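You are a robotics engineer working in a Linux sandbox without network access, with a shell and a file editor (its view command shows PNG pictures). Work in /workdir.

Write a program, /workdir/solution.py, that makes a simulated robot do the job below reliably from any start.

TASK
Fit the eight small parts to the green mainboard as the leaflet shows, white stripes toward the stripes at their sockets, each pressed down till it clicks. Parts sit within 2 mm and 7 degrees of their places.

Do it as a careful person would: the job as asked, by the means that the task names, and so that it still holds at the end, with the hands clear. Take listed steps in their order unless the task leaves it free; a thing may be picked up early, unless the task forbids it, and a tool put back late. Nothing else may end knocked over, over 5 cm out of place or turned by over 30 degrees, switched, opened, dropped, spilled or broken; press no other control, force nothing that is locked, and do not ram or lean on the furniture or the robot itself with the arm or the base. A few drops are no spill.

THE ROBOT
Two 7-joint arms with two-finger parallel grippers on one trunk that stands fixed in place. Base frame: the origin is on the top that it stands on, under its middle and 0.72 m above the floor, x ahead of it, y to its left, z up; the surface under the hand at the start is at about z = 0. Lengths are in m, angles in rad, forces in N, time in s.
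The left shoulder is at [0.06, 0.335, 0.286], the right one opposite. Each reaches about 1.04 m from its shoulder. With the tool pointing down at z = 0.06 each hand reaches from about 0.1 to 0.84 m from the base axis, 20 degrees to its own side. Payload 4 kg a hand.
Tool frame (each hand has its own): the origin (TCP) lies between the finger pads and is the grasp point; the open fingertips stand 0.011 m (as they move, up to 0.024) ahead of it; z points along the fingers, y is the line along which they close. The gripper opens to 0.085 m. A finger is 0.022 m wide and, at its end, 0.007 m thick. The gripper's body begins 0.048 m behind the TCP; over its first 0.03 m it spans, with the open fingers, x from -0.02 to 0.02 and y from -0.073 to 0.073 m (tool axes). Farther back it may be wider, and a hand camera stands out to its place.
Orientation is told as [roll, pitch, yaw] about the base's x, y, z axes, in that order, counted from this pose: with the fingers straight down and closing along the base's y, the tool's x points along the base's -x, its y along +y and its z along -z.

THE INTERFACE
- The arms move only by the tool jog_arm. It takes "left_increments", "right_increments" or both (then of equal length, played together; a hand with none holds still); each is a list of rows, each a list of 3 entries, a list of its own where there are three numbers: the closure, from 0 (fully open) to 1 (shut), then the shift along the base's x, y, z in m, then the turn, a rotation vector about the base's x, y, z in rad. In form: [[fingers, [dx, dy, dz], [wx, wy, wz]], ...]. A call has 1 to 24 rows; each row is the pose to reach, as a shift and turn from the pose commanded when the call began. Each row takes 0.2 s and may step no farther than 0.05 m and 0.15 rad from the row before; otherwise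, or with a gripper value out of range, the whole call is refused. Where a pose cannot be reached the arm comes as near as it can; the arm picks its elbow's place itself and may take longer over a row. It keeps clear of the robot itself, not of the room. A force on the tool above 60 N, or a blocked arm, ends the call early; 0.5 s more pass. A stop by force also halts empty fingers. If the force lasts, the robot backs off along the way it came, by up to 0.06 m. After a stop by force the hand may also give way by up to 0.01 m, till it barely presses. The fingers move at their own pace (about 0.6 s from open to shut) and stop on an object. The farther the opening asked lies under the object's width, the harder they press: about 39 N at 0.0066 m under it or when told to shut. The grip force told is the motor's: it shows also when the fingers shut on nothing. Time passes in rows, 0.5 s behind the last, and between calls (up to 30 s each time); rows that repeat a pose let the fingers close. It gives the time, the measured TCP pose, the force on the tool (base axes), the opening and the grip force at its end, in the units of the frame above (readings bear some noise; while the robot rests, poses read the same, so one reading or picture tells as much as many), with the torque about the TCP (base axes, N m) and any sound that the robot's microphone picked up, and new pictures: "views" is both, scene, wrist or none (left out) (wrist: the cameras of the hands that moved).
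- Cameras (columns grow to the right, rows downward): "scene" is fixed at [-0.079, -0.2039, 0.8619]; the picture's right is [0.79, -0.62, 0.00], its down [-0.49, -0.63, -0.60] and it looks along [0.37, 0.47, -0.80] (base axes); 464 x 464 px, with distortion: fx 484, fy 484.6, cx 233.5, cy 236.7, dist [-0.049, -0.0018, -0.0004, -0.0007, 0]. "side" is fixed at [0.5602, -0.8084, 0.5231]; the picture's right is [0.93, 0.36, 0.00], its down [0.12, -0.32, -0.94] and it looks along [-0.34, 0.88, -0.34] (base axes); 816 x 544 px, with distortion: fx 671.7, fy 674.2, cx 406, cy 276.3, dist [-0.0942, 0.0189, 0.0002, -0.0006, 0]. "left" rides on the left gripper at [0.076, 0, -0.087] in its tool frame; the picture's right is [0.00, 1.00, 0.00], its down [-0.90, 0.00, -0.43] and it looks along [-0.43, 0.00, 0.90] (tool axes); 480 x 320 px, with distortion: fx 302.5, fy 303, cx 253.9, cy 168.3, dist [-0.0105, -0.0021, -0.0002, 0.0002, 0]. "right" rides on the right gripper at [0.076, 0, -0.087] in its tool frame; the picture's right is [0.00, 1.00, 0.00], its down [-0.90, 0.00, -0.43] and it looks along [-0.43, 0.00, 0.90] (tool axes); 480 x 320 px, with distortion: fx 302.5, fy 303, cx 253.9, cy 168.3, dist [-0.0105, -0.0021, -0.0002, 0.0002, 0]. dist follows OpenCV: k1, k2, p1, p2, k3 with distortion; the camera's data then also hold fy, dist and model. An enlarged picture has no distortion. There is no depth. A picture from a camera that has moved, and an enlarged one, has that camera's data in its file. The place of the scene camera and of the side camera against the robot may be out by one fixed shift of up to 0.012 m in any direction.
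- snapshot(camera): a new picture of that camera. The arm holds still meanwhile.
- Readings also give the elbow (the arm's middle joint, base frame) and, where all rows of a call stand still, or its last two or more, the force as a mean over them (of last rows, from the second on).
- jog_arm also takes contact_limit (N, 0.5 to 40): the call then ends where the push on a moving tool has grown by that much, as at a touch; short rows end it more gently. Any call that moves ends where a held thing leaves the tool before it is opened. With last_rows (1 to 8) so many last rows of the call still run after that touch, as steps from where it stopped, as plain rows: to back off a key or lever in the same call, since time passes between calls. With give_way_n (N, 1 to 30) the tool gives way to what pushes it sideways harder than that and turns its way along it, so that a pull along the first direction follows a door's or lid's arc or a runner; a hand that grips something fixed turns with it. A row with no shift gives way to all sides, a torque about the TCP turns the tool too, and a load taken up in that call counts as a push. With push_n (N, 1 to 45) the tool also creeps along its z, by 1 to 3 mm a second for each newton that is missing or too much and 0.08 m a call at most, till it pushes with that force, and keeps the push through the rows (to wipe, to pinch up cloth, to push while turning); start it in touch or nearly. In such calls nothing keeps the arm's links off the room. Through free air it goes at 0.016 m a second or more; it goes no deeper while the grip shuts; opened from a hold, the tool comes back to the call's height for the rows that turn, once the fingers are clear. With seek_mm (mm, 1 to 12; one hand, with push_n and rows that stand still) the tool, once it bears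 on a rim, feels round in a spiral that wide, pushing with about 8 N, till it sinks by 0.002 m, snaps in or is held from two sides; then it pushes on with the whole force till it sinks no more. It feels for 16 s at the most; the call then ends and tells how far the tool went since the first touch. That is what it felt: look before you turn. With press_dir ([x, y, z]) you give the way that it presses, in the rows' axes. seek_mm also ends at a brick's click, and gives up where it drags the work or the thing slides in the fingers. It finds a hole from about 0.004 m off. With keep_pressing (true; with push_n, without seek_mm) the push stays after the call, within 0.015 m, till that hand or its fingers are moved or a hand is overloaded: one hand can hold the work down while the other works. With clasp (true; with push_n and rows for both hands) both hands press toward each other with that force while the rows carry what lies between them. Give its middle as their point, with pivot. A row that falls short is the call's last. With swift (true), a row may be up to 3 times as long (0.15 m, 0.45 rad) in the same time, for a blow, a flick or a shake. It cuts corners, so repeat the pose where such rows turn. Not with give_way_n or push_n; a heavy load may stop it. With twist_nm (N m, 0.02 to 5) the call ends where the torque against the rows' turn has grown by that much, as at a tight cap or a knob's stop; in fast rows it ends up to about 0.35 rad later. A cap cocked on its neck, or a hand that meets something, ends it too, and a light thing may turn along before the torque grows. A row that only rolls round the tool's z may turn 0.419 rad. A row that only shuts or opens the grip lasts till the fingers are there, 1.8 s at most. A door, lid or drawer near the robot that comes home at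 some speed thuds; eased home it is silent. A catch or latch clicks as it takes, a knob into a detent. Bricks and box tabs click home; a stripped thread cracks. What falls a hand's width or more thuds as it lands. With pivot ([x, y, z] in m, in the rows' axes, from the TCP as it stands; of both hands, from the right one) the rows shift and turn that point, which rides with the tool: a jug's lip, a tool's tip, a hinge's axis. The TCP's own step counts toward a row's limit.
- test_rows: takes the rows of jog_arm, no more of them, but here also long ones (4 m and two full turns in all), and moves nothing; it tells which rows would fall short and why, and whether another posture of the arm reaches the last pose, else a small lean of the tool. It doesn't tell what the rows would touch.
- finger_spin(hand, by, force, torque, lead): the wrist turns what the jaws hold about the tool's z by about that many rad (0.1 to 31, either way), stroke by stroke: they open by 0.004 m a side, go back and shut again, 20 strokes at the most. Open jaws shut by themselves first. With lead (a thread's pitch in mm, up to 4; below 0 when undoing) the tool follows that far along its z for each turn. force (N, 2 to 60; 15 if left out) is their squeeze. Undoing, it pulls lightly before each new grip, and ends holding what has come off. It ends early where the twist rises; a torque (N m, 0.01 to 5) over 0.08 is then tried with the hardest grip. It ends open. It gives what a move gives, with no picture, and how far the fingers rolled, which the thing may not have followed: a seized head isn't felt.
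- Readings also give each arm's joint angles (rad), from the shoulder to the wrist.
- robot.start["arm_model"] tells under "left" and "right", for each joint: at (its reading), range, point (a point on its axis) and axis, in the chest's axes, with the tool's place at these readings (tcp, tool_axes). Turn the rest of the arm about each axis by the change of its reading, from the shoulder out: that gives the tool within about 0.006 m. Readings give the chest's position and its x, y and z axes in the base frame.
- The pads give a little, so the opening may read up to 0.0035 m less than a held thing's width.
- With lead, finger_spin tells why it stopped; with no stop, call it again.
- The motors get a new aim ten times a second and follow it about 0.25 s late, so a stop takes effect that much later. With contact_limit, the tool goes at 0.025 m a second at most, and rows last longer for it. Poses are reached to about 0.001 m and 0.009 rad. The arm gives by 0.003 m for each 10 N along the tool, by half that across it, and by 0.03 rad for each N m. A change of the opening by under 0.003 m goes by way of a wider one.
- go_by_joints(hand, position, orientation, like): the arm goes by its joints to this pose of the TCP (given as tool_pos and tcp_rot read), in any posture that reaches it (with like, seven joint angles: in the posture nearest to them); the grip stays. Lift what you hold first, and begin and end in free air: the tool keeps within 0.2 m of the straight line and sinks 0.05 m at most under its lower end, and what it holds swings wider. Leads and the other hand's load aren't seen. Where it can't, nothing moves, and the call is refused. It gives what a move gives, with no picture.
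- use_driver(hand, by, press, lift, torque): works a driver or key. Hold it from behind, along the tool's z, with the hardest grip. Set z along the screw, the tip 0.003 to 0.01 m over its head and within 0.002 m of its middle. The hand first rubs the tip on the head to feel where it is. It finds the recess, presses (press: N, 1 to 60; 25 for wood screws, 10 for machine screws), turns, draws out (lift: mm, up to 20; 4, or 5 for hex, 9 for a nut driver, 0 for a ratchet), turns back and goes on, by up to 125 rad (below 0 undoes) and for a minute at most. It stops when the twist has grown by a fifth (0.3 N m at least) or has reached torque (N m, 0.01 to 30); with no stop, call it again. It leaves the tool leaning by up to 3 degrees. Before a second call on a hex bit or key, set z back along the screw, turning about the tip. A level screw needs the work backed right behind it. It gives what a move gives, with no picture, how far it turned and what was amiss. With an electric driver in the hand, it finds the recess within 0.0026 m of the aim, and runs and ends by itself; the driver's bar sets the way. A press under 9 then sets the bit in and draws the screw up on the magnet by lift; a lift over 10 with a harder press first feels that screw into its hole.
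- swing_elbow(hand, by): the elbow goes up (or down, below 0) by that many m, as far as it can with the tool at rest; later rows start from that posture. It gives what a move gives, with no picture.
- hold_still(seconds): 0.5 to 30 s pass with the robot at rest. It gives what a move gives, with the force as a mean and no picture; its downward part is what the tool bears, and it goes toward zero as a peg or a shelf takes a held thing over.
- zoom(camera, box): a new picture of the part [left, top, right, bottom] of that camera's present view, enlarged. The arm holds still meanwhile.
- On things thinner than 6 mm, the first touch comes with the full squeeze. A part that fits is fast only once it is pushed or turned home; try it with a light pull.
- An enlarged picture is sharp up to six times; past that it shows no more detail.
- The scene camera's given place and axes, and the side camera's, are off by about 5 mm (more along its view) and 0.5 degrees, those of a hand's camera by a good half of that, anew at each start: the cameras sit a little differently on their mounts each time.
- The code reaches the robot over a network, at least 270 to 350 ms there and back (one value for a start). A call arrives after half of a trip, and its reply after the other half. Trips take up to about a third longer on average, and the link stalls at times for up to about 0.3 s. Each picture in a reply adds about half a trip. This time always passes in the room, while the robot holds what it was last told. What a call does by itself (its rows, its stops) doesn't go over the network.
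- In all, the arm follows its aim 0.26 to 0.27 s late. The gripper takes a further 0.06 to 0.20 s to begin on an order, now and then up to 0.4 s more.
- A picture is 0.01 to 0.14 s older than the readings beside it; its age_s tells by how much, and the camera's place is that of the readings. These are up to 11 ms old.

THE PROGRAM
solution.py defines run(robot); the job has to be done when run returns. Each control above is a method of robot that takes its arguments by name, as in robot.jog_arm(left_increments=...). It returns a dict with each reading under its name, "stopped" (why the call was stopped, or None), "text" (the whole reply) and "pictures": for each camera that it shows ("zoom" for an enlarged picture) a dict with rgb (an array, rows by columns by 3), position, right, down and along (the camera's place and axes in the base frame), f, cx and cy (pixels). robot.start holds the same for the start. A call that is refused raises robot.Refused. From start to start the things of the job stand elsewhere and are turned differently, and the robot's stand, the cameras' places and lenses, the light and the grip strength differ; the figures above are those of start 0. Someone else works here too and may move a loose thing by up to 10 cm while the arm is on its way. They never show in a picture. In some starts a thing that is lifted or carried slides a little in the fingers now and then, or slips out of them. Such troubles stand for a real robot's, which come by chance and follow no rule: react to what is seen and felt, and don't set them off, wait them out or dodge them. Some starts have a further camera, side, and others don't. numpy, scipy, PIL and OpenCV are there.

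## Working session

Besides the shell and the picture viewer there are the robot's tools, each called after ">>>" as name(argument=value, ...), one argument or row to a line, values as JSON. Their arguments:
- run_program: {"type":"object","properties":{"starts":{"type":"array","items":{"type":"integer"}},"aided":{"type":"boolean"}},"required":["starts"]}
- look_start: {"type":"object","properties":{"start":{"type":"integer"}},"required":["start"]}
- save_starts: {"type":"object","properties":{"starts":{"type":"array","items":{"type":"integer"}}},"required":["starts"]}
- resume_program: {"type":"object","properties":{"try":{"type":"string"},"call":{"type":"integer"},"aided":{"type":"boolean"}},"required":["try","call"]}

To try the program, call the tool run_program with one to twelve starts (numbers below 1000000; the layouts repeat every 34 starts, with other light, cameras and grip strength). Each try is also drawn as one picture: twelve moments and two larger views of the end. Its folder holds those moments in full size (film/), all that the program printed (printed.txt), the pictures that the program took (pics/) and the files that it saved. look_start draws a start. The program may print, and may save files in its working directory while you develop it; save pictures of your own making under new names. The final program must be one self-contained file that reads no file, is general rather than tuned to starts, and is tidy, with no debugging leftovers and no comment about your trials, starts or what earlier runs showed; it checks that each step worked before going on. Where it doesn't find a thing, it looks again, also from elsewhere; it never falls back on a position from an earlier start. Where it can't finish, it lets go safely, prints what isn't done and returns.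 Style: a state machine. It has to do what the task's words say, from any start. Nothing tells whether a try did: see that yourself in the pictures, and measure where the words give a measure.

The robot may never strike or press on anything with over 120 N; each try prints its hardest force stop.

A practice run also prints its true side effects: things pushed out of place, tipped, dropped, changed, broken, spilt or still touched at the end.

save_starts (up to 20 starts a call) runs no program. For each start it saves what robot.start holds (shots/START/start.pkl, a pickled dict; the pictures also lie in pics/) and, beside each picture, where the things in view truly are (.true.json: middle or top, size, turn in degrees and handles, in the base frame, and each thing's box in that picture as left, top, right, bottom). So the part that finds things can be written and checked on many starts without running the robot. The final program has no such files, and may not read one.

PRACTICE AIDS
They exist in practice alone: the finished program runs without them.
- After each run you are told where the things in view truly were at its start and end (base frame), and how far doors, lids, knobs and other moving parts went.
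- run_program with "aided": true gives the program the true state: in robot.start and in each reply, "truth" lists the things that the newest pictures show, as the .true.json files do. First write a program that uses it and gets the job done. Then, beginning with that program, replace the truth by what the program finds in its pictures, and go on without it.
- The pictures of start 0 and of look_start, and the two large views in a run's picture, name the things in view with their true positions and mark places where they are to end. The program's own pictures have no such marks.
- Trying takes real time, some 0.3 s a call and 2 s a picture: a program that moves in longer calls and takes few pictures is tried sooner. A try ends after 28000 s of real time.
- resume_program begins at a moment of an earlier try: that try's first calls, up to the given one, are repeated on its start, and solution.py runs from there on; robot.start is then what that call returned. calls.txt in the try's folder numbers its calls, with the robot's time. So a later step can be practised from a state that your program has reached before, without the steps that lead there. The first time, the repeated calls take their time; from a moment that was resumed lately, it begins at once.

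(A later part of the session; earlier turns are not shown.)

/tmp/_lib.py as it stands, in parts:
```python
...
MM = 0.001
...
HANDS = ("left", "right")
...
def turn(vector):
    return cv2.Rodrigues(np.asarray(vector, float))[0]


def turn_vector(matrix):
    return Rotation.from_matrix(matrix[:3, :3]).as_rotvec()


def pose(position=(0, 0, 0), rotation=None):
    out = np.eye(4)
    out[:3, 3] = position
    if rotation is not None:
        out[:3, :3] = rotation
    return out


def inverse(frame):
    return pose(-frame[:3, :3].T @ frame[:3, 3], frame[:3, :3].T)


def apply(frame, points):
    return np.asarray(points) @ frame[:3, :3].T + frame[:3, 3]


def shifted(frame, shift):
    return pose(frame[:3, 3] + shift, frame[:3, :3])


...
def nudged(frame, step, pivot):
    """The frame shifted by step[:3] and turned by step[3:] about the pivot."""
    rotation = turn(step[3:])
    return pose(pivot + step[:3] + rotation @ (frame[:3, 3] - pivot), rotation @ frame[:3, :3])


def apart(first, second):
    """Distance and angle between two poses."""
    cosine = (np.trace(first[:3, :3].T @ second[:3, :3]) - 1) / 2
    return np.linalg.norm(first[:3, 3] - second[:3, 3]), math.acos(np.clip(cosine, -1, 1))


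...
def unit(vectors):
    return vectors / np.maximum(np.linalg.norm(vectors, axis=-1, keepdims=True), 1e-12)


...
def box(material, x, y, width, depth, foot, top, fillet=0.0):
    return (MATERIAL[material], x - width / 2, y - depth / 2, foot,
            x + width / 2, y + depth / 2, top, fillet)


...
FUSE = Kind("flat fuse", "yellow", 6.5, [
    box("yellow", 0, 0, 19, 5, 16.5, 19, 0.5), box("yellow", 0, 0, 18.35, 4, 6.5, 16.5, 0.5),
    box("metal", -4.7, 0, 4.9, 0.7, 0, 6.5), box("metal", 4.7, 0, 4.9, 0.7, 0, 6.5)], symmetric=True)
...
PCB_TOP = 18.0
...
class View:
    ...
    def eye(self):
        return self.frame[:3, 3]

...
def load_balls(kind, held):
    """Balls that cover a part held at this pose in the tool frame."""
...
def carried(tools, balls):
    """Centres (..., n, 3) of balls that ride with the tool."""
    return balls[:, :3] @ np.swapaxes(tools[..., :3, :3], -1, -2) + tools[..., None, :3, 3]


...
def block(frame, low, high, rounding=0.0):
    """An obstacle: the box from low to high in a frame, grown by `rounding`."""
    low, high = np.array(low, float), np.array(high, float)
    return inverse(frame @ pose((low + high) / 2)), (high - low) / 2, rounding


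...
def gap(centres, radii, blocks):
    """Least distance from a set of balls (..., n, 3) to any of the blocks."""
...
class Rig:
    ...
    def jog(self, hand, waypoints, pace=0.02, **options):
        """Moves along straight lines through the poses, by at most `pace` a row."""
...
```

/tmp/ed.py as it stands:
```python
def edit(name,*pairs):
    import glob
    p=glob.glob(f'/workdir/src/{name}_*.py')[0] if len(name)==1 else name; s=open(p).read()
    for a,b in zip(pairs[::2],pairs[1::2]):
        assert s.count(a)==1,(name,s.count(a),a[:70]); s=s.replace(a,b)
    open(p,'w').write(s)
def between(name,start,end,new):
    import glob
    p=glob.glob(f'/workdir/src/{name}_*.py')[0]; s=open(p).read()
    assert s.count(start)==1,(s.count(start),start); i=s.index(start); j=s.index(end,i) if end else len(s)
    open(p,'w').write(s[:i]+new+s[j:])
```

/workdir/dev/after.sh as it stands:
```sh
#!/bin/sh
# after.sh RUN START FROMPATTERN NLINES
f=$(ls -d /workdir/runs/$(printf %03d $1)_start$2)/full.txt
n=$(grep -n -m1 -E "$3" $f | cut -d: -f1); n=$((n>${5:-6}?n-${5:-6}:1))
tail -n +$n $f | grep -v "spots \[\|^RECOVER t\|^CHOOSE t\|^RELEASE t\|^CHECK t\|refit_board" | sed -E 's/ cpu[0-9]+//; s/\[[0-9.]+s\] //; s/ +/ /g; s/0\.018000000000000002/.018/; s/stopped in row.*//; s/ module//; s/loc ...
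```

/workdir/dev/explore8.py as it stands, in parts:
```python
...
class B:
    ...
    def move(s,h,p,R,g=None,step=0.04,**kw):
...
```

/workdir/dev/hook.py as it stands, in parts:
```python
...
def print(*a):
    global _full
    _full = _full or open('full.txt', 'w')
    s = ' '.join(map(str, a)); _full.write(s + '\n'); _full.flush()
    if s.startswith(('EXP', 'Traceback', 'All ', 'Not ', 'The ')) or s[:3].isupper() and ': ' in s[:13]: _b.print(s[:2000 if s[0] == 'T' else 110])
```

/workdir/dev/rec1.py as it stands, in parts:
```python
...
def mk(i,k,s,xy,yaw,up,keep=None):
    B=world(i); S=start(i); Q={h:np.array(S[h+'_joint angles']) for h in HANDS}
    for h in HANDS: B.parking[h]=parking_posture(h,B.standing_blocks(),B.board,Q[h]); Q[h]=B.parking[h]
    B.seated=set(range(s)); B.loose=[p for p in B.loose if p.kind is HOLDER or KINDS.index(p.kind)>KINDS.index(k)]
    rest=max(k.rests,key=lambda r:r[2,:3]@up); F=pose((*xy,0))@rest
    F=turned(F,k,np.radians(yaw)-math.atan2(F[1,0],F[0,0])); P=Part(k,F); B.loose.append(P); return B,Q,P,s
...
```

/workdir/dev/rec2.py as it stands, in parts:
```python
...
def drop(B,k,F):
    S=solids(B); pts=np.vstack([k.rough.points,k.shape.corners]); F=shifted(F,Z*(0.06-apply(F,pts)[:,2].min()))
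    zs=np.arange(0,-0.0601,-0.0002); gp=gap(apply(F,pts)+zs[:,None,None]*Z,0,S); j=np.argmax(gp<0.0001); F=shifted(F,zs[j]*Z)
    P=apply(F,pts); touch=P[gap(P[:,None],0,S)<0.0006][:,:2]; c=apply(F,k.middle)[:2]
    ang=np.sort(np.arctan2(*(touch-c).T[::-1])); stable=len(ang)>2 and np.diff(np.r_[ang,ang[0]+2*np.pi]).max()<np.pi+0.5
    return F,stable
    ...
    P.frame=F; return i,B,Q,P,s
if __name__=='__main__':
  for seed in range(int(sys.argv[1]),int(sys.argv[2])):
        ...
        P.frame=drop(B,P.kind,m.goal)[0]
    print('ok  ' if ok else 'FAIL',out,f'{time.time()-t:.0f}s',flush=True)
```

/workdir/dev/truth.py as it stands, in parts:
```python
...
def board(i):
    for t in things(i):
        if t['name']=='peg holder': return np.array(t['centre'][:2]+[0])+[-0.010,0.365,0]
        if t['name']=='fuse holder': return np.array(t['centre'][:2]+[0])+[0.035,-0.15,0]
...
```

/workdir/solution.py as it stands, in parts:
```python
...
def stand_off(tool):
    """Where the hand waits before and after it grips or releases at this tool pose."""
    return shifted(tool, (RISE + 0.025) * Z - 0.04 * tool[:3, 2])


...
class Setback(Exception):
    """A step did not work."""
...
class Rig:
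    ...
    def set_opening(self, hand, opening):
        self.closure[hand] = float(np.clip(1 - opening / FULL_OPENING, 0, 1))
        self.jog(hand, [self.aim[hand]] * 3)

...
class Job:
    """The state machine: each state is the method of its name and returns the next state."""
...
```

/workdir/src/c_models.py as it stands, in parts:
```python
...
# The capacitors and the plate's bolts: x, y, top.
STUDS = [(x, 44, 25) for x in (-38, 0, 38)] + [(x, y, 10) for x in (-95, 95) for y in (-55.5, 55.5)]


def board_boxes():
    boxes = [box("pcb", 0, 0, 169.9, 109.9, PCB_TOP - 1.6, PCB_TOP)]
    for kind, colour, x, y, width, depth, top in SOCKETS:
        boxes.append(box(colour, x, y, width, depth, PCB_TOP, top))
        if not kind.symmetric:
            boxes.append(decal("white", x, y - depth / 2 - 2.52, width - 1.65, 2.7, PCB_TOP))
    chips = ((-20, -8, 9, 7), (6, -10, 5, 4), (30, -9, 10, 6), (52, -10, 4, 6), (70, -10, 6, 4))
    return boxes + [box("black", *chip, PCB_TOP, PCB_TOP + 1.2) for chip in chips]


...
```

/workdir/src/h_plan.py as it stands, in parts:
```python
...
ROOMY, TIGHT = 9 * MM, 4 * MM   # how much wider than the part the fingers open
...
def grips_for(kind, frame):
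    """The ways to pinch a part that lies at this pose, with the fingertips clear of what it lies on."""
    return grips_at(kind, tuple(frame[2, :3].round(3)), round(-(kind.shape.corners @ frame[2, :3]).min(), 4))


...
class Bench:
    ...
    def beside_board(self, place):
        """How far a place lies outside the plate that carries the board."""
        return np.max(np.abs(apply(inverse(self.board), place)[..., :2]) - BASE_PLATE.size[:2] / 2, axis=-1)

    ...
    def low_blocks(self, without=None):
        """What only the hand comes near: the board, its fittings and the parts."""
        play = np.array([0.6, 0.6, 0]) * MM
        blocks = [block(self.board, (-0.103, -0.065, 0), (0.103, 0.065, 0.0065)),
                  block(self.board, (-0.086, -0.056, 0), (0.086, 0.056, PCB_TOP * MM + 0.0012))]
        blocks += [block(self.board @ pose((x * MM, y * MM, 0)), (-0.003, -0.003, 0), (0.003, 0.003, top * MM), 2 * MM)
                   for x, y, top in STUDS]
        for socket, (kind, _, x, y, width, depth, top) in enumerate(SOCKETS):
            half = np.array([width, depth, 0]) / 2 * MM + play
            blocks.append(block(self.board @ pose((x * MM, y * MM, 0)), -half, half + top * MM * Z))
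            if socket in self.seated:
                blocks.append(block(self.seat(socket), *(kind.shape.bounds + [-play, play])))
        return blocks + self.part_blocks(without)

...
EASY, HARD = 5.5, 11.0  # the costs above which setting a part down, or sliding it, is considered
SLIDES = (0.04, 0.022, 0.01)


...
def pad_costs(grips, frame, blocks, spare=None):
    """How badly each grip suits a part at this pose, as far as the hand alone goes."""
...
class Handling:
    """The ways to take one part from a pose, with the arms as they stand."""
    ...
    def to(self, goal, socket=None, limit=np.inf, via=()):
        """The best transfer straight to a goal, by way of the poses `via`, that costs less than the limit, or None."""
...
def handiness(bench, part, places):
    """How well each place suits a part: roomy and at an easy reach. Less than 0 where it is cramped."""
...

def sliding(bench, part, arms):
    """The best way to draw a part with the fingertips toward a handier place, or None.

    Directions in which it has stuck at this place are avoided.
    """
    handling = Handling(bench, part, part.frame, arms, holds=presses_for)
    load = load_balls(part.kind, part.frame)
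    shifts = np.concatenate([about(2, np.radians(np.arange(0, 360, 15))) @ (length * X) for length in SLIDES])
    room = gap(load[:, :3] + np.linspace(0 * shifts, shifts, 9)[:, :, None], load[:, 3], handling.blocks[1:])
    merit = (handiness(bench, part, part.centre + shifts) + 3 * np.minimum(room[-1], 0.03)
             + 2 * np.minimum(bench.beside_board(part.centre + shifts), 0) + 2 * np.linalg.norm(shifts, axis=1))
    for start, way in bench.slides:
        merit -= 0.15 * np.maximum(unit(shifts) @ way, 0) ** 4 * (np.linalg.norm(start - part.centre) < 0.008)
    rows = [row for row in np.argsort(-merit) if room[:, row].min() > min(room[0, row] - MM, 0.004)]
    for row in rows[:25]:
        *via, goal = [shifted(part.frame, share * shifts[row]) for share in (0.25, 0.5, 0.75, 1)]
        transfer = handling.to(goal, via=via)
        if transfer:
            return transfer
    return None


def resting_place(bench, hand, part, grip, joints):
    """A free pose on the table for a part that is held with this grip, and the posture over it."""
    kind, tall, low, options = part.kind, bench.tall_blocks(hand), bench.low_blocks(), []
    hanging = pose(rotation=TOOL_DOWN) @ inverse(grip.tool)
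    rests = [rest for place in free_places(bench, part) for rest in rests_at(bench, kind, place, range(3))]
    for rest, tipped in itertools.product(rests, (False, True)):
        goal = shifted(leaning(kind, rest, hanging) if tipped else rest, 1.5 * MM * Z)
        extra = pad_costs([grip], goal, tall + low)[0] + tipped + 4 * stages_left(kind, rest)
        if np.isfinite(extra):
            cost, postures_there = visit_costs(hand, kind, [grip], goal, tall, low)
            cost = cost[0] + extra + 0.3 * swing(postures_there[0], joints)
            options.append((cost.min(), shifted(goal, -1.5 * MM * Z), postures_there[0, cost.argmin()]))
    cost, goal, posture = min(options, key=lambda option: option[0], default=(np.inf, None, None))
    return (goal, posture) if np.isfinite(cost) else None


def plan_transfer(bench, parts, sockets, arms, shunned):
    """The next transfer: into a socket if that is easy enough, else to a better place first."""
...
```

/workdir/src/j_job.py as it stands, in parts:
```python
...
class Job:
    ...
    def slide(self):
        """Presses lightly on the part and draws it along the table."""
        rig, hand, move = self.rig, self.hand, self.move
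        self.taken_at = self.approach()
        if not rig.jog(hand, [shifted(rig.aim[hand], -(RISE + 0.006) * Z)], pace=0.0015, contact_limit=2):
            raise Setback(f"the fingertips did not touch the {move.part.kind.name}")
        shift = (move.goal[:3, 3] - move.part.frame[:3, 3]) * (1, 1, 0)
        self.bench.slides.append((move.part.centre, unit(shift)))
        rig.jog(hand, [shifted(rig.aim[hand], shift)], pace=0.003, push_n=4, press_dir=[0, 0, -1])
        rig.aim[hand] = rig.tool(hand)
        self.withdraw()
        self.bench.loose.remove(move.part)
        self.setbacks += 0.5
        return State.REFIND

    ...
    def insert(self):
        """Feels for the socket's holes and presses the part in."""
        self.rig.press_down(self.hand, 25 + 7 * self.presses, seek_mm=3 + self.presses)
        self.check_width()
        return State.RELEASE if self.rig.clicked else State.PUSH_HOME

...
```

```bash
cd /workdir && dev/after.sh 21 71 "^SURVEY t" 400 0 | grep -v "c None\|a 0\.[012]\|^REACH t\|^REFIND t\|^SURVEY t\|jog {}\|^SLIDE t\|motor conn\|power conn" | cut -c1-150 | head -90
```

```text
 part #8 flat fuse at [253. 223. 12.] [.018, 0.026] -> c [253. 218.7 21.1] .6] yaw -152.6 tilt 87.0 a 0.61
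 plan_transfer flat fuse right socket None cost 1.2 (150, (0, -0.55)) tilt 32/32 tip [ 4.1 8.3 20.4] goal [247. 171.7 20.6] yaw -152.6 tilt 87.0
 part #9 flat fuse at [253. 219. 21.] [.018, 0.026] -> c [263.4 211.8 31. ] .4] yaw -155.1 tilt 86.3 a 0.56
 part #11 fuse holder at [222. 349. 12.] [0.0] -> c [221.3 354.2 6.6] 0.1] yaw -91.0 tilt 0.0 a 0.92
 plan_transfer flat fuse right socket None cost 0.6 (180, (0, -0.3)) tilt 17/17 tip [ 8.1 6.1 16.9] goal [228.8 192.9 30.4] yaw -155.1 tilt 86.3
 part #12 flat fuse at [263. 212. 31.] [.018, 0.026] -> c [253.7 218. 20.3] .9] yaw -150.8 tilt 81.1 a 0.71
 plan_transfer flat fuse right socket None cost 1.0 (270, (0, 0)) tilt 0/0 tip [ 0.3 4. 13.2] goal [247.8 171.1 18.9] yaw -150.8 tilt 81.1
 part #14 flat fuse at [254. 218. 20.] [.018, 0.026] -> c [253.2 218.8 21. ] .4] yaw -151.4 tilt 80.7 a 0.87
 t831.1 jog {'contact_limit': 2} err [0.6 0.7 4.1] rot 0.005 F [0.4, 0.2, 1.4] w 0.0 
 t834.8 jog {'push_n': 4} err [ 0.6 -0.5 -4.8] rot 0.001 F [1.1, 0.0, 1.2] w 0.0 
 part #18 flat fuse at [251. 213. 12.] [.018, 0.026] -> c [249.1 207.4 20.3] . ] yaw -158.9 tilt 82.0 a 0.79
 plan_transfer flat fuse right socket None cost 0.1 (0, (0, 0)) tilt 0/0 tip [-0.1 3.6 13.1] goal [252.5 158.6 19. ] yaw -158.9 tilt 82.0
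 part #19 flat fuse at [249. 207. 20.] [.018, 0.026] -> c [248.1 207.1 20.1] . ] yaw -158.1 tilt 83.4 a 0.88
 t900.7 jog {'contact_limit': 2} err [0.3 0. 4.4] rot 0.005 F [0.1, -0.2, 1.0] w 0.0001 
 t904.4 jog {'push_n': 4} err [-0.9 14.5 -4.5] rot 0.038 F [2.2, 21.5, 0.0] w 0.0001 
 part #23 flat fuse at [249. 215. 12.] [.018, 0.026] -> c [248.1 207. 20.1] .2] yaw -161.9 tilt 84.3 a 0.81
 plan_transfer flat fuse right socket None cost 2.6 (30, (0, 0.3)) tilt 17/17 tip [ 9.6 6.2 15.3] goal [272.3 192.3 19.2] yaw -161.9 tilt 84.3
 part #24 flat fuse at [248. 207. 20.] [.018, 0.026] -> c [247.6 206.1 19.7] .9] yaw -161.5 tilt 84.8 a 0.85
 t964.5 jog {'contact_limit': 2} err [0.1 0.3 5.2] rot 0.003 F [0.3, -0.4, 1.4] w 0.0001 
 t967.0 jog {'push_n': 4} err [-0.4 0.6 -0.6] rot 0.005 F [-3.5, 0.5, 4.4] w 0.0001 
 part #26 flat fuse at [269. 201. 20.] [.018, 0.026] -> c [261.4 203.3 19.9] 19.5] yaw 13.3 tilt 87.2 a 0.75
 plan_transfer flat fuse right socket None cost 2.4 (180, (0, -0.4)) tilt 23/23 tip [-8.7 -6.8 15. ] goal [243.6 159.5 19.5] yaw 13.3 tilt 87.2
 part #27 flat fuse at [261. 203. 20.] [.018, 0.026] -> c [262.2 202.7 19.7] 19.2] yaw 13.3 tilt 86.9 a 0.83
 t1005.3 jog {'contact_limit': 2} err [0.3 0.3 5.4] rot 0.004 F [-0.2, -0.7, 1.6] w 0.0001 
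 t1009.0 jog {'push_n': 4} err [ 3.4 2.1 -1.7] rot 0.012 F [5.1, 3.4, 5.8] w 0.0001 
 part #31 flat fuse at [261. 203. 12.] [.018, 0.026] -> c [257.3 196.3 20.6] 19.8] yaw 7.9 tilt 84.9 a 0.82
 plan_transfer flat fuse right socket None cost 0.6 (330, (0, 0.3)) tilt 17/17 tip [-6.9 -6.1 18.8] goal [248.3 148.3 19.8] yaw 7.9 tilt 84.9
 part #32 flat fuse at [257. 196. 21.] [.018, 0.026] -> c [256.9 196.2 20.5] 19.7] yaw 8.4 tilt 85.0 a 0.66
 t1057.6 jog {'contact_limit': 2} err [ 0.2 -0.5 3.6] rot 0.005 F [0.1, -0.1, 1.8] w 0.0001 
 t1061.3 jog {'push_n': 4} err [ 2.8 1.8 -3.9] rot 0.004 F [2.9, 1.5, 4.5] w 0.0001 
 part #36 flat fuse at [261. 201. 12.] [.018, 0.026] -> c [257.1 194.4 20.5] .4] yaw -176.4 tilt 83.5 a 0.82
 plan_transfer flat fuse right socket None cost 1.8 (270, (0, -0.3)) tilt 17/17 tip [4.4 7.2 4.4] goal [247.4 223.7 19.4] yaw -176.4 tilt 83.5
 part #37 flat fuse at [257. 194. 21.] [.018, 0.026] -> c [256.9 195.2 20.3] .5] yaw -176.1 tilt 85.5 a 0.75
 t1110.6 jog {'contact_limit': 2} err [0.3 0. 4.3] rot 0.006 F [-0.2, -0.4, 0.2] w 0.0 
 t1114.3 jog {'push_n': 4} err [-0.2 0.3 1.7] rot 0.004 F [0.5, -0.5, 0.1] w 0.0 
 part #39 flat fuse at [247. 233. 21.] [.018, 0.026] -> c [249.8 224.3 21. ] .1] yaw -179.3 tilt 90.6 a 0.81
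 plan_transfer flat fuse right socket None cost 1.0 (270, (0, 0)) tilt 0/0 tip [-4. 2.5 12.5] goal [240.2 217.4 21.1] yaw -179.3 tilt 90.6
 part #40 flat fuse at [250. 224. 21.] [.018, 0.026] -> c [249.7 224. 21.5] .5] yaw -179.3 tilt 90.3 a 0.91
 t1153.0 jog {'contact_limit': 2} err [0.4 0. 4.9] rot 0.006 F [0.9, 0.3, 1.1] w 0.0 
 t1154.7 jog {'push_n': 4} err [ 0.4 0.5 -0.4] rot 0.003 F [1.4, -0.3, 4.4] w 0.0 
 part #42 flat fuse at [240. 227. 21.] [.018, 0.026] -> c [241. 227.4 20.7] 20.9] yaw -0.9 tilt 91.0 a 0.63
 plan_transfer flat fuse right socket None cost 0.6 (270, (0, 0)) tilt 0/0 tip [ 4.1 -2.6 12.6] goal [240.9 177.9 20.9] yaw -0.9 tilt 91.0
 part #43 flat fuse at [241. 227. 21.] [.018, 0.026] -> c [241. 227.5 21.2] 21.3] yaw -0.7 tilt 90.8 a 0.79
 t1190.2 jog {'contact_limit': 2} err [0.3 0.8 4.9] rot 0.002 F [-0.7, 0.6, 0.3] w 0.0 
 t1193.9 jog {'push_n': 4} err [-0.4 -0.2 -4.1] rot 0.005 F [0.2, 1.7, 1.6] w 0.0 
 t1298.6 joints {} err [-0.3 0.4 0. ] rot 0.003 F [0.1, 0.0, -0.2] w 0.0847 [ 0.36 -0.01 0.36 0.01 0. -0. 0. ]
 part #61 flat fuse at [253. 233. 12.] [.018, 0.026] -> c [242.1 219.9 20.7] 9.7] yaw 178.6 tilt 83.8 a 0.78
 plan_transfer flat fuse right socket None cost 1.2 (15, (0, 0.3)) tilt 17/17 tip [ 8. 8.1 10.9] goal [261. 199.5 19.7] yaw 178.6 tilt 83.8
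 part #62 flat fuse at [242. 220. 21.] [.018, 0.026] -> c [239.8 219.6 27.8] 7.5] yaw 179.1 tilt 87.9 a 0.55
 plan_transfer flat fuse right socket None cost 9.3 (0, 290, -1) tilt 18/18 tip [0. 1.6 2.4] goal [122.9 137.2 2.6] yaw 44.6 tilt 87.9
 part #64 flat fuse at [240. 220. 28.] [.018, 0.026] -> c [242.1 220.4 20.5] 9.7] yaw 177.9 tilt 85.0 a 0.66
 plan_transfer flat fuse right socket None cost 1.1 (195, (0, -0.3)) tilt 17/17 tip [ 8.2 7.6 10.5] goal [260.9 200. 19.7] yaw 177.9 tilt 85.0
 part #66 flat fuse at [242. 220. 21.] [.018, 0.026] -> c [242.5 219.5 20.6] 9.8] yaw 178.1 tilt 85.1 a 0.66
 t1376.8 jog {'contact_limit': 2} err [0.3 0.5 5.3] rot 0.004 F [0.2, 0.3, 2.0] w 0.0 
 t1379.3 jog {'push_n': 4} err [ 0.5 -0.5 -3.7] rot 0.002 F [-0.3, 0.4, 0.8] w 0.0 
 part #68 flat fuse at [261. 209. 21.] [.018, 0.026] -> c [249.5 216.2 20.6] 8.7] yaw 180.0 tilt 78.6 a 0.70
CALIBRATE t1381.6
 calibrate_mount mount [ 0.5 -1.2 0.2] [-0.2 -1.1 5.5] board [255. 204.8 -0.3] yaw -90.2 tilt 0.0 scatter [1.5 8. 1.5 2.1]
 calibrate_mount mount [ 0.8 -1.8 -0.1] [-2.2 -2.6 7.2] board [254.8 204.7 -0.3] yaw -90.3 tilt 0.1 scatter [1.4 0.9 1.8 0.4]
 leaflet [541. 141. 136.] [471.6 140.1 4.3] yaw -88.2 tilt 62.4 a 0.38
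 part #77 flat fuse at [249. 221. 12.] [.018, 0.026] -> c [248.1 216.6 21.1] .5] yaw -180.0 tilt 86.5 a 0.65
 plan_transfer flat fuse right socket None cost 1.4 (270, (0, -0.3)) tilt 17/17 tip [-0.3 6.9 -0.2] goal [242.4 228.4 20.5] yaw -180.0 tilt 86.5
 part #78 flat fuse at [248. 217. 21.] [.018, 0.026] -> c [248.1 216.9 20. ] .1] yaw -179.9 tilt 78.5 a 0.77
 plan_transfer flat fuse right socket None cost 1.2 (270, (0, -0.3)) tilt 17/17 tip [0. 9. 1.] goal [248.1 229.6 18.1] yaw -179.9 tilt 78.5
 part #80 flat fuse at [248. 217. 20.] [.018, 0.026] -> c [248.2 216.9 20.4] .5] yaw -179.8 tilt 78.4 a 0.86
 t1494.5 jog {'contact_limit': 2} err [0.2 0.2 3.6] rot 0.004 F [-0.2, -0.1, 1.2] w 0.0 
 t1497.0 jog {'push_n': 4} err [-0.2 -0.3 -0.2] rot 0.002 F [0.5, -0.8, 3.6] w 0.0 
 part #82 flat fuse at [248. 239. 20.] [.018, 0.026] -> c [247.2 240. 31.2] .5] yaw -179.2 tilt 85.7 a 0.55
 plan_transfer flat fuse right socket None cost 10.1 (0, 290, -1) tilt 16/16 tip [0. 1.4 2.3] goal [194.4 55. 1.9] yaw 89.7 tilt 85.7
 part #83 flat fuse at [247. 240. 31.] [.018, 0.026] -> c [247.1 239.6 30.9] .1] yaw -178.9 tilt 85.1 a 0.62
GRASP t1512.8
GRASP: the fingers did not close on the flat fuse as planned
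 plan_transfer flat fuse right socket None cost 10.4 (0, 290, 1) tilt 15/15 tip [0. 1.3 2.3] goal [194.4 55.1 1.8] yaw 89.7 tilt 85.1
 part #85 flat fuse at [247. 240. 31.] [.018, 0.026] -> c [248.3 232.3 19.9] .6] yaw -179.9 tilt 88.4 a 0.83
 plan_transfer flat fuse right socket None cost 0.6 (105, (0, 0.3)) tilt 17/17 tip [-2.4 5.7 3.9] goal [248.3 182.8 19.6] yaw -179.9 tilt 88.4
 part #87 flat fuse at [248. 232. 20.] [.018, 0.026] -> c [248.3 232.1 20.4] 0.1] yaw 180.0 tilt 88.6 a 0.89
 t1573.7 jog {'contact_limit': 2} err [-0.4 0.1 5. ] rot 0.003 F [-0.1, -0.4, 0.9] w 0.0 
 t1577.4 jog {'push_n': 4} err [ 0.1 2.5 -2.9] rot 0.009 F [-1.0, 3.3, 7.1] w 0.0 
FINISH t1579.7
 t1603.4 joints {} err [-0.3 0.1 0.5] rot 0.006 F [-0.1, 0.1, 0.3] w 0.0 [ 0.31 -0.01 0.32 0.01 -0. 0. 0.01]
Not fitted: flat fuse
```

```bash
cd /workdir && export OMP_NUM_THREADS=1 OPENBLAS_NUM_THREADS=1 && cat > dev/rec3.py <<'E'
# offline: a fuse that lies on the circuit board between the sockets
from rec2 import *
def case3(seed):
    R=np.random.default_rng(seed); i=int(R.integers(34)); k=FUSE; s=5
    B,Q,P,s=mk(i,k,s,(0,0),0,Z)
    while True:
        c=apply(B.board,(R.uniform(-.05,.075),R.uniform(-.022,.012),0)); F,st=drop(B,k,pose(c*(1,1,0),turn(R.uniform(0,6.283)*Z))@k.rests[0])
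        if 0.015<apply(F,k.shape.corners)[:,2].min()<0.021: break
    P.frame=F; return i,B,Q,P,s
if __name__=='__main__':
  for seed in range(int(sys.argv[1]),int(sys.argv[2])):
    i,B,Q,P,s=case3(seed); t=time.time(); ok=False; L=inverse(B.board)@P.frame
    out=f'{seed} L{i} {(apply(inverse(B.board),P.centre)*1000).round()} {np.degrees(np.arctan2(L[1,0],L[0,0]))%180:.0f}'.replace('  ',' ')
    for n in range(5):
        m=plan_transfer(B,[P],[s],{h:(Q[h],0) for h in HANDS},[])
        if m is None: break
        out+=f" {m.hand[0]}{'~%d'%(1000*apart(m.goal,P.frame)[0]) if not m.grip.width else 'F' if m.socket is not None else 'S%d'%m.grip.family[0]}={m.cost:.0f}"
        if m.grip.width: ok=True; break
        B.slides.append((P.centre,unit(m.goal[:3,3]-P.frame[:3,3]))); P.frame=drop(B,P.kind,m.goal)[0]
    print('ok  ' if ok else 'FAIL',out,f'{time.time()-t:.0f}s',flush=True)
E
(timeout 280 python3 dev/rec3.py 0 8 > /tmp/a0 & timeout 280 python3 dev/rec3.py 8 16 > /tmp/a1; wait; cat /tmp/a0 /tmp/a1)
python3 - <<'E'
import sys; sys.path.insert(0,'dev'); from ed import *
edit('c','''STUDS = [(x, 44, 25) for x in (-38, 0, 38)] + [(x, y, 10) for x in (-95, 95) for y in (-55.5, 55.5)]
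''','''STUDS = [(x, 44, 25) for x in (-38, 0, 38)] + [(x, y, 10) for x in (-95, 95) for y in (-55.5, 55.5)]
CHIPS = [box("black", *outline, PCB_TOP, PCB_TOP + 1.2)
         for outline in ((-20, -8, 9, 7), (6, -10, 5, 4), (30, -9, 10, 6), (52, -10, 4, 6), (70, -10, 6, 4))]
''','''    chips = ((-20, -8, 9, 7), (6, -10, 5, 4), (30, -9, 10, 6), (52, -10, 4, 6), (70, -10, 6, 4))
    return boxes + [box("black", *chip, PCB_TOP, PCB_TOP + 1.2) for chip in chips]
''','''    return boxes + CHIPS
''')
edit('h','''(0.086, 0.056, PCB_TOP * MM + 0.0012))]
''','''(0.086, 0.056, (PCB_TOP - 0.3) * MM))]
        blocks += [block(self.board, *np.reshape(chip[1:7], (2, 3)) * MM) for chip in CHIPS]
''','''    for start, way in bench.slides:''','''    grips = grips_for(part.kind, part.frame)
    merit += [0.1 * np.isfinite(pad_costs(grips, shifted(part.frame, shift), handling.blocks, TIGHT)).any()
              for shift in shifts]
    for start, way in bench.slides:''')
E
echo; (timeout 280 python3 dev/rec3.py 0 8 > /tmp/a0 & timeout 280 python3 dev/rec3.py 8 16 > /tmp/a1; wait; cat /tmp/a0 /tmp/a1)
```

```text
ok   0 L28 [41. -4. 21.] 67 r~40=0 rS0=9 2s
ok   1 L16 [-11. -8. 21.] 28 lS0=11 2s
ok   2 L28 [34. -8. 21.] 138 r~40=1 r~40=1 rS0=9 8s
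ok   3 L27 [-1. -4. 20.] 65 r~40=2 lF=6 4s
ok   4 L24 [26. -9. 21.] 19 r~39=2 r~40=2 rS0=14 2s
ok   5 L22 [51. -4. 21.] 13 lS0=10 1s
ok   6 L15 [-7. -9. 21.] 45 rS0=11 2s
ok   7 L32 [-12. -13. 21.] 2 rS0=9 1s
ok   8 L24 [ 73. -11. 21.] 14 rS0=11 1s
ok   9 L14 [-14. -1. 21.] 10 rF=7 2s
ok   10 L26 [55. -8. 21.] 74 r~40=0 lF=5 1s
ok   11 L4 [12. -2. 20.] 100 r~40=1 r~40=1 lF=5 2s
ok   12 L20 [-36.  8. 20.] 39 l~39=3 l~40=2 l~40=3 lS0=10 4s
ok   13 L30 [ 5. 6. 20.] 57 r~40=2 r~22=1 r~40=0 rS0=9 4s
ok   14 L5 [-5. 2. 20.] 40 r~40=1 l~40=1 lS0=11 6s
ok   15 L31 [ 52. -10. 20.] 106 r~40=1 lF=5 1s

ok   0 L28 [41. -4. 21.] 67 r~40=0 lF=5 2s
ok   1 L16 [-11. -8. 21.] 28 lS0=11 2s
ok   2 L28 [34. -8. 21.] 138 r~40=1 r~40=1 rS0=9 11s
FAIL 3 L27 [-1. -4. 20.] 65 r~9=1 r~9=1 r~40=2 r~21=3 r~9=3 11s
ok   4 L24 [26. -9. 21.] 19 r~39=2 r~40=2 r~40=1 rS0=9 7s
ok   5 L22 [51. -4. 21.] 13 lS0=9 1s
ok   6 L15 [-7. -9. 21.] 45 rS0=11 2s
ok   7 L32 [-12. -13. 21.] 2 rS0=9 1s
ok   8 L24 [ 73. -11. 21.] 14 rS0=10 1s
ok   9 L14 [-14. -1. 21.] 10 rF=7 1s
ok   10 L26 [55. -8. 21.] 74 r~40=0 lF=5 2s
ok   11 L4 [12. -2. 20.] 100 r~21=1 lS0=11 5s
ok   12 L20 [-36.  8. 20.] 39 l~10=3 l~40=1 lS0=10 9s
ok   13 L30 [ 5. 6. 20.] 57 r~22=2 r~10=1 rS0=12 8s
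ok   14 L5 [-5. 2. 20.] 40 r~10=0 rS0=10 8s
ok   15 L31 [ 52. -10. 20.] 106 r~40=1 lF=5 2s
```

```bash
cd /workdir && export OMP_NUM_THREADS=1 OPENBLAS_NUM_THREADS=1 && python3 - <<'E'
import sys; sys.path.insert(0,'dev'); from ed import *
between('h','def sliding(bench, part, arms):','def resting_place(','''def sliding(bench, part, arms):
    """The best way to draw or twist a part with the fingertips so that it lies handier, or None.

    Directions in which it has stuck at this place are avoided.
    """
    handling = Handling(bench, part, part.frame, arms, holds=presses_for)
    steps = np.array([np.r_[turn(heading * Z) @ (length * X), yaw * Z]
                      for length, yaw, count in SLIDES for heading in np.linspace(0, math.tau, count, endpoint=False)])
    paths = np.array([[nudged(part.frame, share * step, part.centre) for share in np.linspace(0, 1, 9)]
                      for step in steps])
    load, ends = load_balls(part.kind, np.eye(4)), part.centre + steps[:, :3]
    room = gap(carried(paths, load), load[:, 3], handling.blocks[1:])
    grips = grips_for(part.kind, part.frame)
    ease = np.array([pad_costs(grips, goal, handling.blocks, TIGHT).min(initial=np.inf) for goal in paths[:, -1]])
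    merit = (handiness(bench, part, ends) + 3 * np.minimum(room[:, -1], 0.03) + 0.4 / (1 + ease)
             + 2 * np.minimum(bench.beside_board(ends), 0) + 2 * np.linalg.norm(steps[:, :3], axis=1))
    for start, step in bench.slides:
        if np.linalg.norm(start - part.centre) < 0.008:
            merit -= 0.15 * np.maximum(unit(steps * SLIDE_SCALE) @ unit(step * SLIDE_SCALE), 0) ** 4
    merit -= 0.2 * (room.min(1) < np.minimum(room[:, 0] - MM, 0.004))
    for row in [row for row in np.argsort(-merit) if room[row].min() > min(room[row, 0] - 2 * MM, 0.004)][:25]:
        transfer = handling.to(paths[row, -1], via=paths[row, 2:-1:2])
        if transfer:
            return transfer
    return None


''')
edit('h','SLIDES = (0.04, 0.022, 0.01)\n','''SLIDES = [(length, 0, 24) for length in (0.04, 0.022, 0.01)] + [   # length, twist and number of directions
    (length, yaw, count) for length, count in ((0, 1), (0.005, 4)) for yaw in (-1.5, -1.1, -0.7, -0.35, 0.35, 0.7, 1.1, 1.5)]
SLIDE_SCALE = (1, 1, 1, 0.012, 0.012, 0.012)
''')
edit('j','''        shift = (move.goal[:3, 3] - move.part.frame[:3, 3]) * (1, 1, 0)
        self.bench.slides.append((move.part.centre, unit(shift)))
        rig.jog(hand, [shifted(rig.aim[hand], shift)], pace=0.003, push_n=4, press_dir=[0, 0, -1])
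''','''        start = move.part.centre
        step = np.r_[apply(move.goal, move.part.kind.shape.centre) - start, turn_vector(move.goal @ inverse(move.part.frame))]
        self.bench.slides.append((start, step))
        path = [nudged(rig.aim[hand], share * step, start) for share in (0.25, 0.5, 0.75, 1)]
        rig.jog(hand, path, pace=0.003, push_n=4, press_dir=[0, 0, -1])
''')
edit('dev/rec3.py','B.slides.append((P.centre,unit(m.goal[:3,3]-P.frame[:3,3])))','B.slides.append((P.centre,np.r_[apply(m.goal,FUSE.shape.centre)-P.centre,turn_vector(m.goal@inverse(P.frame))]))',
"'~%d'%(1000*apart(m.goal,P.frame)[0])","'~%d/%d'%(1000*np.linalg.norm(apply(m.goal,FUSE.shape.centre)-P.centre),57.3*apart(m.goal,P.frame)[1])")
E
(timeout 400 python3 dev/rec3.py 0 12 > /tmp/a0 & timeout 400 python3 dev/rec3.py 12 24 > /tmp/a1; wait; cat /tmp/a0 /tmp/a1)
```

```text
ok   0 L28 [41. -4. 21.] 67 r~40/0=0 lF=5 3s
ok   1 L16 [-11. -8. 21.] 28 lS0=11 2s
ok   2 L28 [34. -8. 21.] 138 r~40/0=1 r~40/0=1 rS0=9 15s
ok   3 L27 [-1. -4. 20.] 65 r~4/63=2 rS0=10 6s
ok   4 L24 [26. -9. 21.] 19 r~39/0=2 r~39/0=2 r~39/0=1 rS0=9 12s
ok   5 L22 [51. -4. 21.] 13 lS0=9 1s
ok   6 L15 [-7. -9. 21.] 45 rS0=11 3s
ok   7 L32 [-12. -13. 21.] 2 rS0=9 1s
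ok   8 L24 [ 73. -11. 21.] 14 rS0=10 1s
ok   9 L14 [-14. -1. 21.] 10 rF=7 2s
ok   10 L26 [55. -8. 21.] 74 r~40/0=0 lF=5 3s
ok   11 L4 [12. -2. 20.] 100 l~5/63=1 rS0=9 5s
ok   12 L20 [-36.  8. 20.] 39 l~22/0=4 l~5/40=1 lS0=9 9s
ok   13 L30 [ 5. 6. 20.] 57 r~5/63=2 rS0=9 4s
ok   14 L5 [-5. 2. 20.] 40 l~5/20=1 lS0=9 5s
ok   15 L31 [ 52. -10. 20.] 106 r~40/0=1 lF=5 3s
ok   16 L18 [-27.  2. 21.] 146 rS0=11 4s
ok   17 L25 [-23. -9. 21.] 64 r~5/85=0 rS0=9 7s
ok   18 L30 [ 40. -12. 21.] 120 r~4/63=1 rS0=9 4s
ok   19 L20 [ 66. -13. 21.] 112 r~39/0=3 lF=6 6s
ok   20 L30 [27. -6. 21.] 17 r~40/0=1 rS0=9 7s
ok   21 L10 [-25.  1. 21.] 87 l~5/63=1 rS0=10 6s
ok   22 L26 [64. -9. 20.] 157 r~40/0=0 r~39/0=0 rF=5 7s
ok   23 L1 [-23.  2. 21.] 79 l~40/0=1 r~5/85=0 rS0=8 9s
```

```bash
cd /workdir && export OMP_NUM_THREADS=1 OPENBLAS_NUM_THREADS=1 && cat > dev/exp_chan.py <<'E'


# ======== practice only: lets the fuse fall between the sockets a few times
_align = Job.align; _n = 0; _rng = None
def _align_drop(self):
    global _n, _rng
    r, h, move = self.rig, self.hand, self.move
    if move.part.kind is not FUSE or _n >= 4: return _align(self)
    _rng = _rng or np.random.default_rng(int(abs(self.bench.board[0, 3]) * 1e7)); _n += 1
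    place = apply(self.bench.board, (_rng.uniform(-.03, .05), _rng.uniform(-.014, .002), 0.052))
    now = apply(r.aim[h] @ self.held, FUSE.shape.centre)
    r.jog(h, [shifted(r.aim[h], (place - now) * (1, 1, 0)), shifted(r.aim[h], place - now)], pace=0.008, contact_limit=3)
    print(f"EXP drop {_n} after {self.setbacks} setbacks t{r.reading['clock']}")
    r.set_opening(h, move.grip.width + 0.004); r.jog(h, [stand_off(r.aim[h])]); r.set_opening(h, 0)
    self.setbacks, self.renewals, self.shunned, self.bench.slides = 0, 0, [], []
    raise Setback("induced drop")
Job.align = _align_drop
_os = Job.open_sockets
Job.open_sockets = lambda self, kind=None: [s for s in _os(self, kind) if s <= 5]
MOST_SETBACKS = 10
E
cat src/*.py dev/hook.py dev/exp_chan.py > solution.py; python3 -c "import solution"; rm -rf __pycache__
```

```text
(no output)
```

>>> run_program(
  starts=[3,28,20],
)

```text
start 3: the program ran to its end; ended at 2090 s after 606 calls; force stops 0; side effects: none; picture: runs/022_start3/film.png
truly, at the start (base frame, m): driver module middle [0.31, 0.46, 0.012], turned -43.0 degrees; driver module middle [0.116, 0.124, 0.012], turned 29.0 degrees; driver module middle [0.384, 0.209, 0.012], turned 86.0 degrees; processor module middle [0.378, 0.287, 0.01], turned 52.0 degrees; plug-in relay middle [0.374, 0.135, 0.017], turned -26.0 degrees; motor connector middle [0.153, -0.037, 0.011], turned -40.0 degrees; power connector middle [0.153, 0.161, 0.011], turned 103.0 degrees; mainboard leaflet middle [0.565, 0.144, 0.133], turned -89.0 degrees; thumb nut middle [0.305, -0.134, 0.022], turned -90.0 degrees; ring roller middle [0.251, -0.122, 0.019], turned -90.0 degrees; thumb nut middle [0.305, -0.186, 0.022], turned -90.0 degrees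; ring roller middle [0.213, -0.122, 0.019], turned -90.0 degrees; ring roller middle [0.251, -0.16, 0.019], turned -90.0 degrees; peg holder middle [0.265, -0.16, 0.008], turned -90.0 degrees; ring roller middle [0.213, -0.16, 0.019], turned -90.0 degrees; ring roller middle [0.251, -0.198, 0.019], turned -90.0 degrees
truly, at the end (base frame, m): driver module middle [0.281, 0.223, 0.031], turned -90.0 degrees; driver module middle [0.281, 0.185, 0.031], turned -90.0 degrees; driver module middle [0.281, 0.261, 0.031], turned -90.0 degrees; processor module middle [0.232, 0.259, 0.03], turned -90.0 degrees; plug-in relay middle [0.28, 0.145, 0.036], turned -90.0 degrees; flat fuse middle [0.246, 0.161, 0.021], turned 57.0 degrees; motor connector middle [0.153, -0.037, 0.011], turned -40.0 degrees; power connector middle [0.154, 0.163, 0.011], turned 104.0 degrees
CARRY: a move was stopped: stopped (right hand): the held thing left the tool; the commanded pose is now the m
CARRY: a move was stopped: stopped (right hand): the held thing left the tool; the commanded pose is now the m
CARRY: a move was stopped: stopped (right hand): the held thing left the tool; the commanded pose is now the m
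CARRY: a move was stopped: stopped (left hand): the held thing left the tool; the commanded pose is now the me
CARRY: a move was stopped: stopped (left hand): the held thing left the tool; the commanded pose is now the me
LIFT: the lift of the flat fuse was stopped
EXP drop 1 after 1 setbacks t1067.1
ALIGN: induced drop
SLIDE: the fingertips did not touch the flat fuse
SLIDE: the fingertips did not touch the flat fuse
SLIDE: the fingertips did not touch the flat fuse
EXP drop 2 after 8.0 setbacks t1413.5
ALIGN: induced drop
EXP drop 3 after 3.5 setbacks t1659.2
ALIGN: induced drop
SLIDE: the fingertips did not touch the flat fuse
Not fitted: flat fuse

start 28: the program ran to its end; ended at 1347 s after 448 calls; force stops 0; side effects: none; picture: runs/022_start28/film.png
truly, at the start (base frame, m): driver module middle [0.349, 0.449, 0.012], turned 141.0 degrees; driver module middle [0.277, 0.378, 0.012], turned -31.0 degrees; driver module middle [0.389, 0.193, 0.012], turned -61.0 degrees; processor module middle [0.351, 0.372, 0.01], turned 19.0 degrees; plug-in relay middle [0.139, 0.002, 0.017], turned 17.0 degrees; flat fuse middle [0.334, 0.244, 0.002], turned 153.0 degrees; motor connector middle [0.209, 0.062, 0.011], turned 101.0 degrees; power connector middle [0.14, 0.184, 0.011], turned -51.0 degrees; thumb nut middle [0.305, -0.134, 0.022], turned -90.0 degrees; ring roller middle [0.251, -0.122, 0.019], turned -90.0 degrees; thumb nut middle [0.305, -0.186, 0.022], turned -90.0 degrees; ring roller middle [0.251, -0.16, 0.019], turned -90.0 degrees; ring roller middle [0.213, -0.122, 0.019], turned -90.0 degrees; mainboard leaflet middle [0.541, 0.239, 0.133], turned -91.0 degrees; peg holder middle [0.265, -0.16, 0.008], turned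 -90.0 degrees; ring roller middle [0.213, -0.16, 0.019], turned -90.0 degrees
truly, at the end (base frame, m): driver module middle [0.281, 0.185, 0.031], turned -89.0 degrees; driver module middle [0.281, 0.223, 0.031], turned -90.0 degrees; driver module middle [0.281, 0.261, 0.031], turned -90.0 degrees; processor module middle [0.232, 0.259, 0.03], turned -90.0 degrees; plug-in relay middle [0.28, 0.145, 0.036], turned -90.0 degrees; flat fuse middle [0.28, 0.055, 0.002], turned 45.0 degrees; motor connector middle [0.198, 0.056, 0.011], turned 108.0 degrees; power connector middle [0.14, 0.184, 0.011], turned -51.0 degrees
GRASP: the fingers did not close on the driver module as planned
REACH: the driver module is no longer where it was
CARRY: a move was stopped: stopped (right hand): the held thing left the tool; the commanded pose is now the m
EXP drop 1 after 0 setbacks t544.6
ALIGN: induced drop
EXP drop 2 after 4.5 setbacks t829.8
ALIGN: induced drop
CARRY: a move was stopped: stopped (right hand): the held thing left the tool; the commanded pose is now the m
Not fitted: flat fuse

start 20: the program ran to its end; ended at 1441 s after 460 calls; force stops 0; side effects: none; picture: runs/022_start20/film.png
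truly, at the start (base frame, m): driver module middle [0.023, 0.558, 0.012], turned -111.0 degrees; driver module middle [0.311, 0.418, 0.012], turned 5.0 degrees; driver module middle [0.348, 0.698, 0.012], turned -93.0 degrees; processor module middle [0.235, 0.73, 0.01], turned -176.0 degrees; plug-in relay middle [0.219, 0.406, 0.017], turned -128.0 degrees; flat fuse middle [0.148, 0.782, 0.002], turned 85.0 degrees; motor connector middle [0.279, 0.693, 0.011], turned -132.0 degrees; power connector middle [0.326, 0.583, 0.011], turned 52.0 degrees; reducer leaflet middle [0.529, 0.025, 0.133], turned -90.0 degrees; thumb nut middle [0.255, 0.164, 0.022], turned -90.0 degrees; thumb nut middle [0.255, 0.216, 0.022], turned -90.0 degrees; ring roller middle [0.201, 0.152, 0.019], turned -90.0 degrees; lobed disc middle [0.247, -0.113, 0.022], turned -75.0 degrees; ring roller middle [0.201, 0.19, 0.019], turned -90.0 degrees; peg holder middle [0.215, 0.19, 0.008], turned -90.0 degrees; ring roller middle [0.163, 0.152, 0.019], turned -90.0 degrees
truly, at the end (base frame, m): driver module middle [0.231, 0.535, 0.031], turned -90.0 degrees; driver module middle [0.231, 0.573, 0.031], turned -90.0 degrees; driver module middle [0.231, 0.611, 0.031], turned -90.0 degrees; processor module middle [0.182, 0.609, 0.03], turned -90.0 degrees; plug-in relay middle [0.23, 0.495, 0.036], turned -90.0 degrees; flat fuse middle [0.177, 0.572, 0.029], turned -90.0 degrees; motor connector middle [0.279, 0.693, 0.011], turned -132.0 degrees; power connector middle [0.326, 0.583, 0.011], turned 52.0 degrees
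GRASP: the fingers did not close on the driver module as planned
REACH: the driver module is no longer where it was
EXP drop 1 after 0 setbacks t406.3
ALIGN: induced drop
EXP drop 2 after 1 setbacks t477.3
ALIGN: induced drop
GRASP: the fingers came down on something
GRASP: the fingers came down on something
GRASP: the fingers came down on something
GRASP: the fingers came down on something
EXP drop 3 after 8.5 setbacks t836.2
ALIGN: induced drop
GRASP: the fingers did not close on the flat fuse as planned
GRASP: the fingers did not close on the flat fuse as planned
EXP drop 4 after 7.5 setbacks t1193.2
ALIGN: induced drop
All eight parts are fitted.
```

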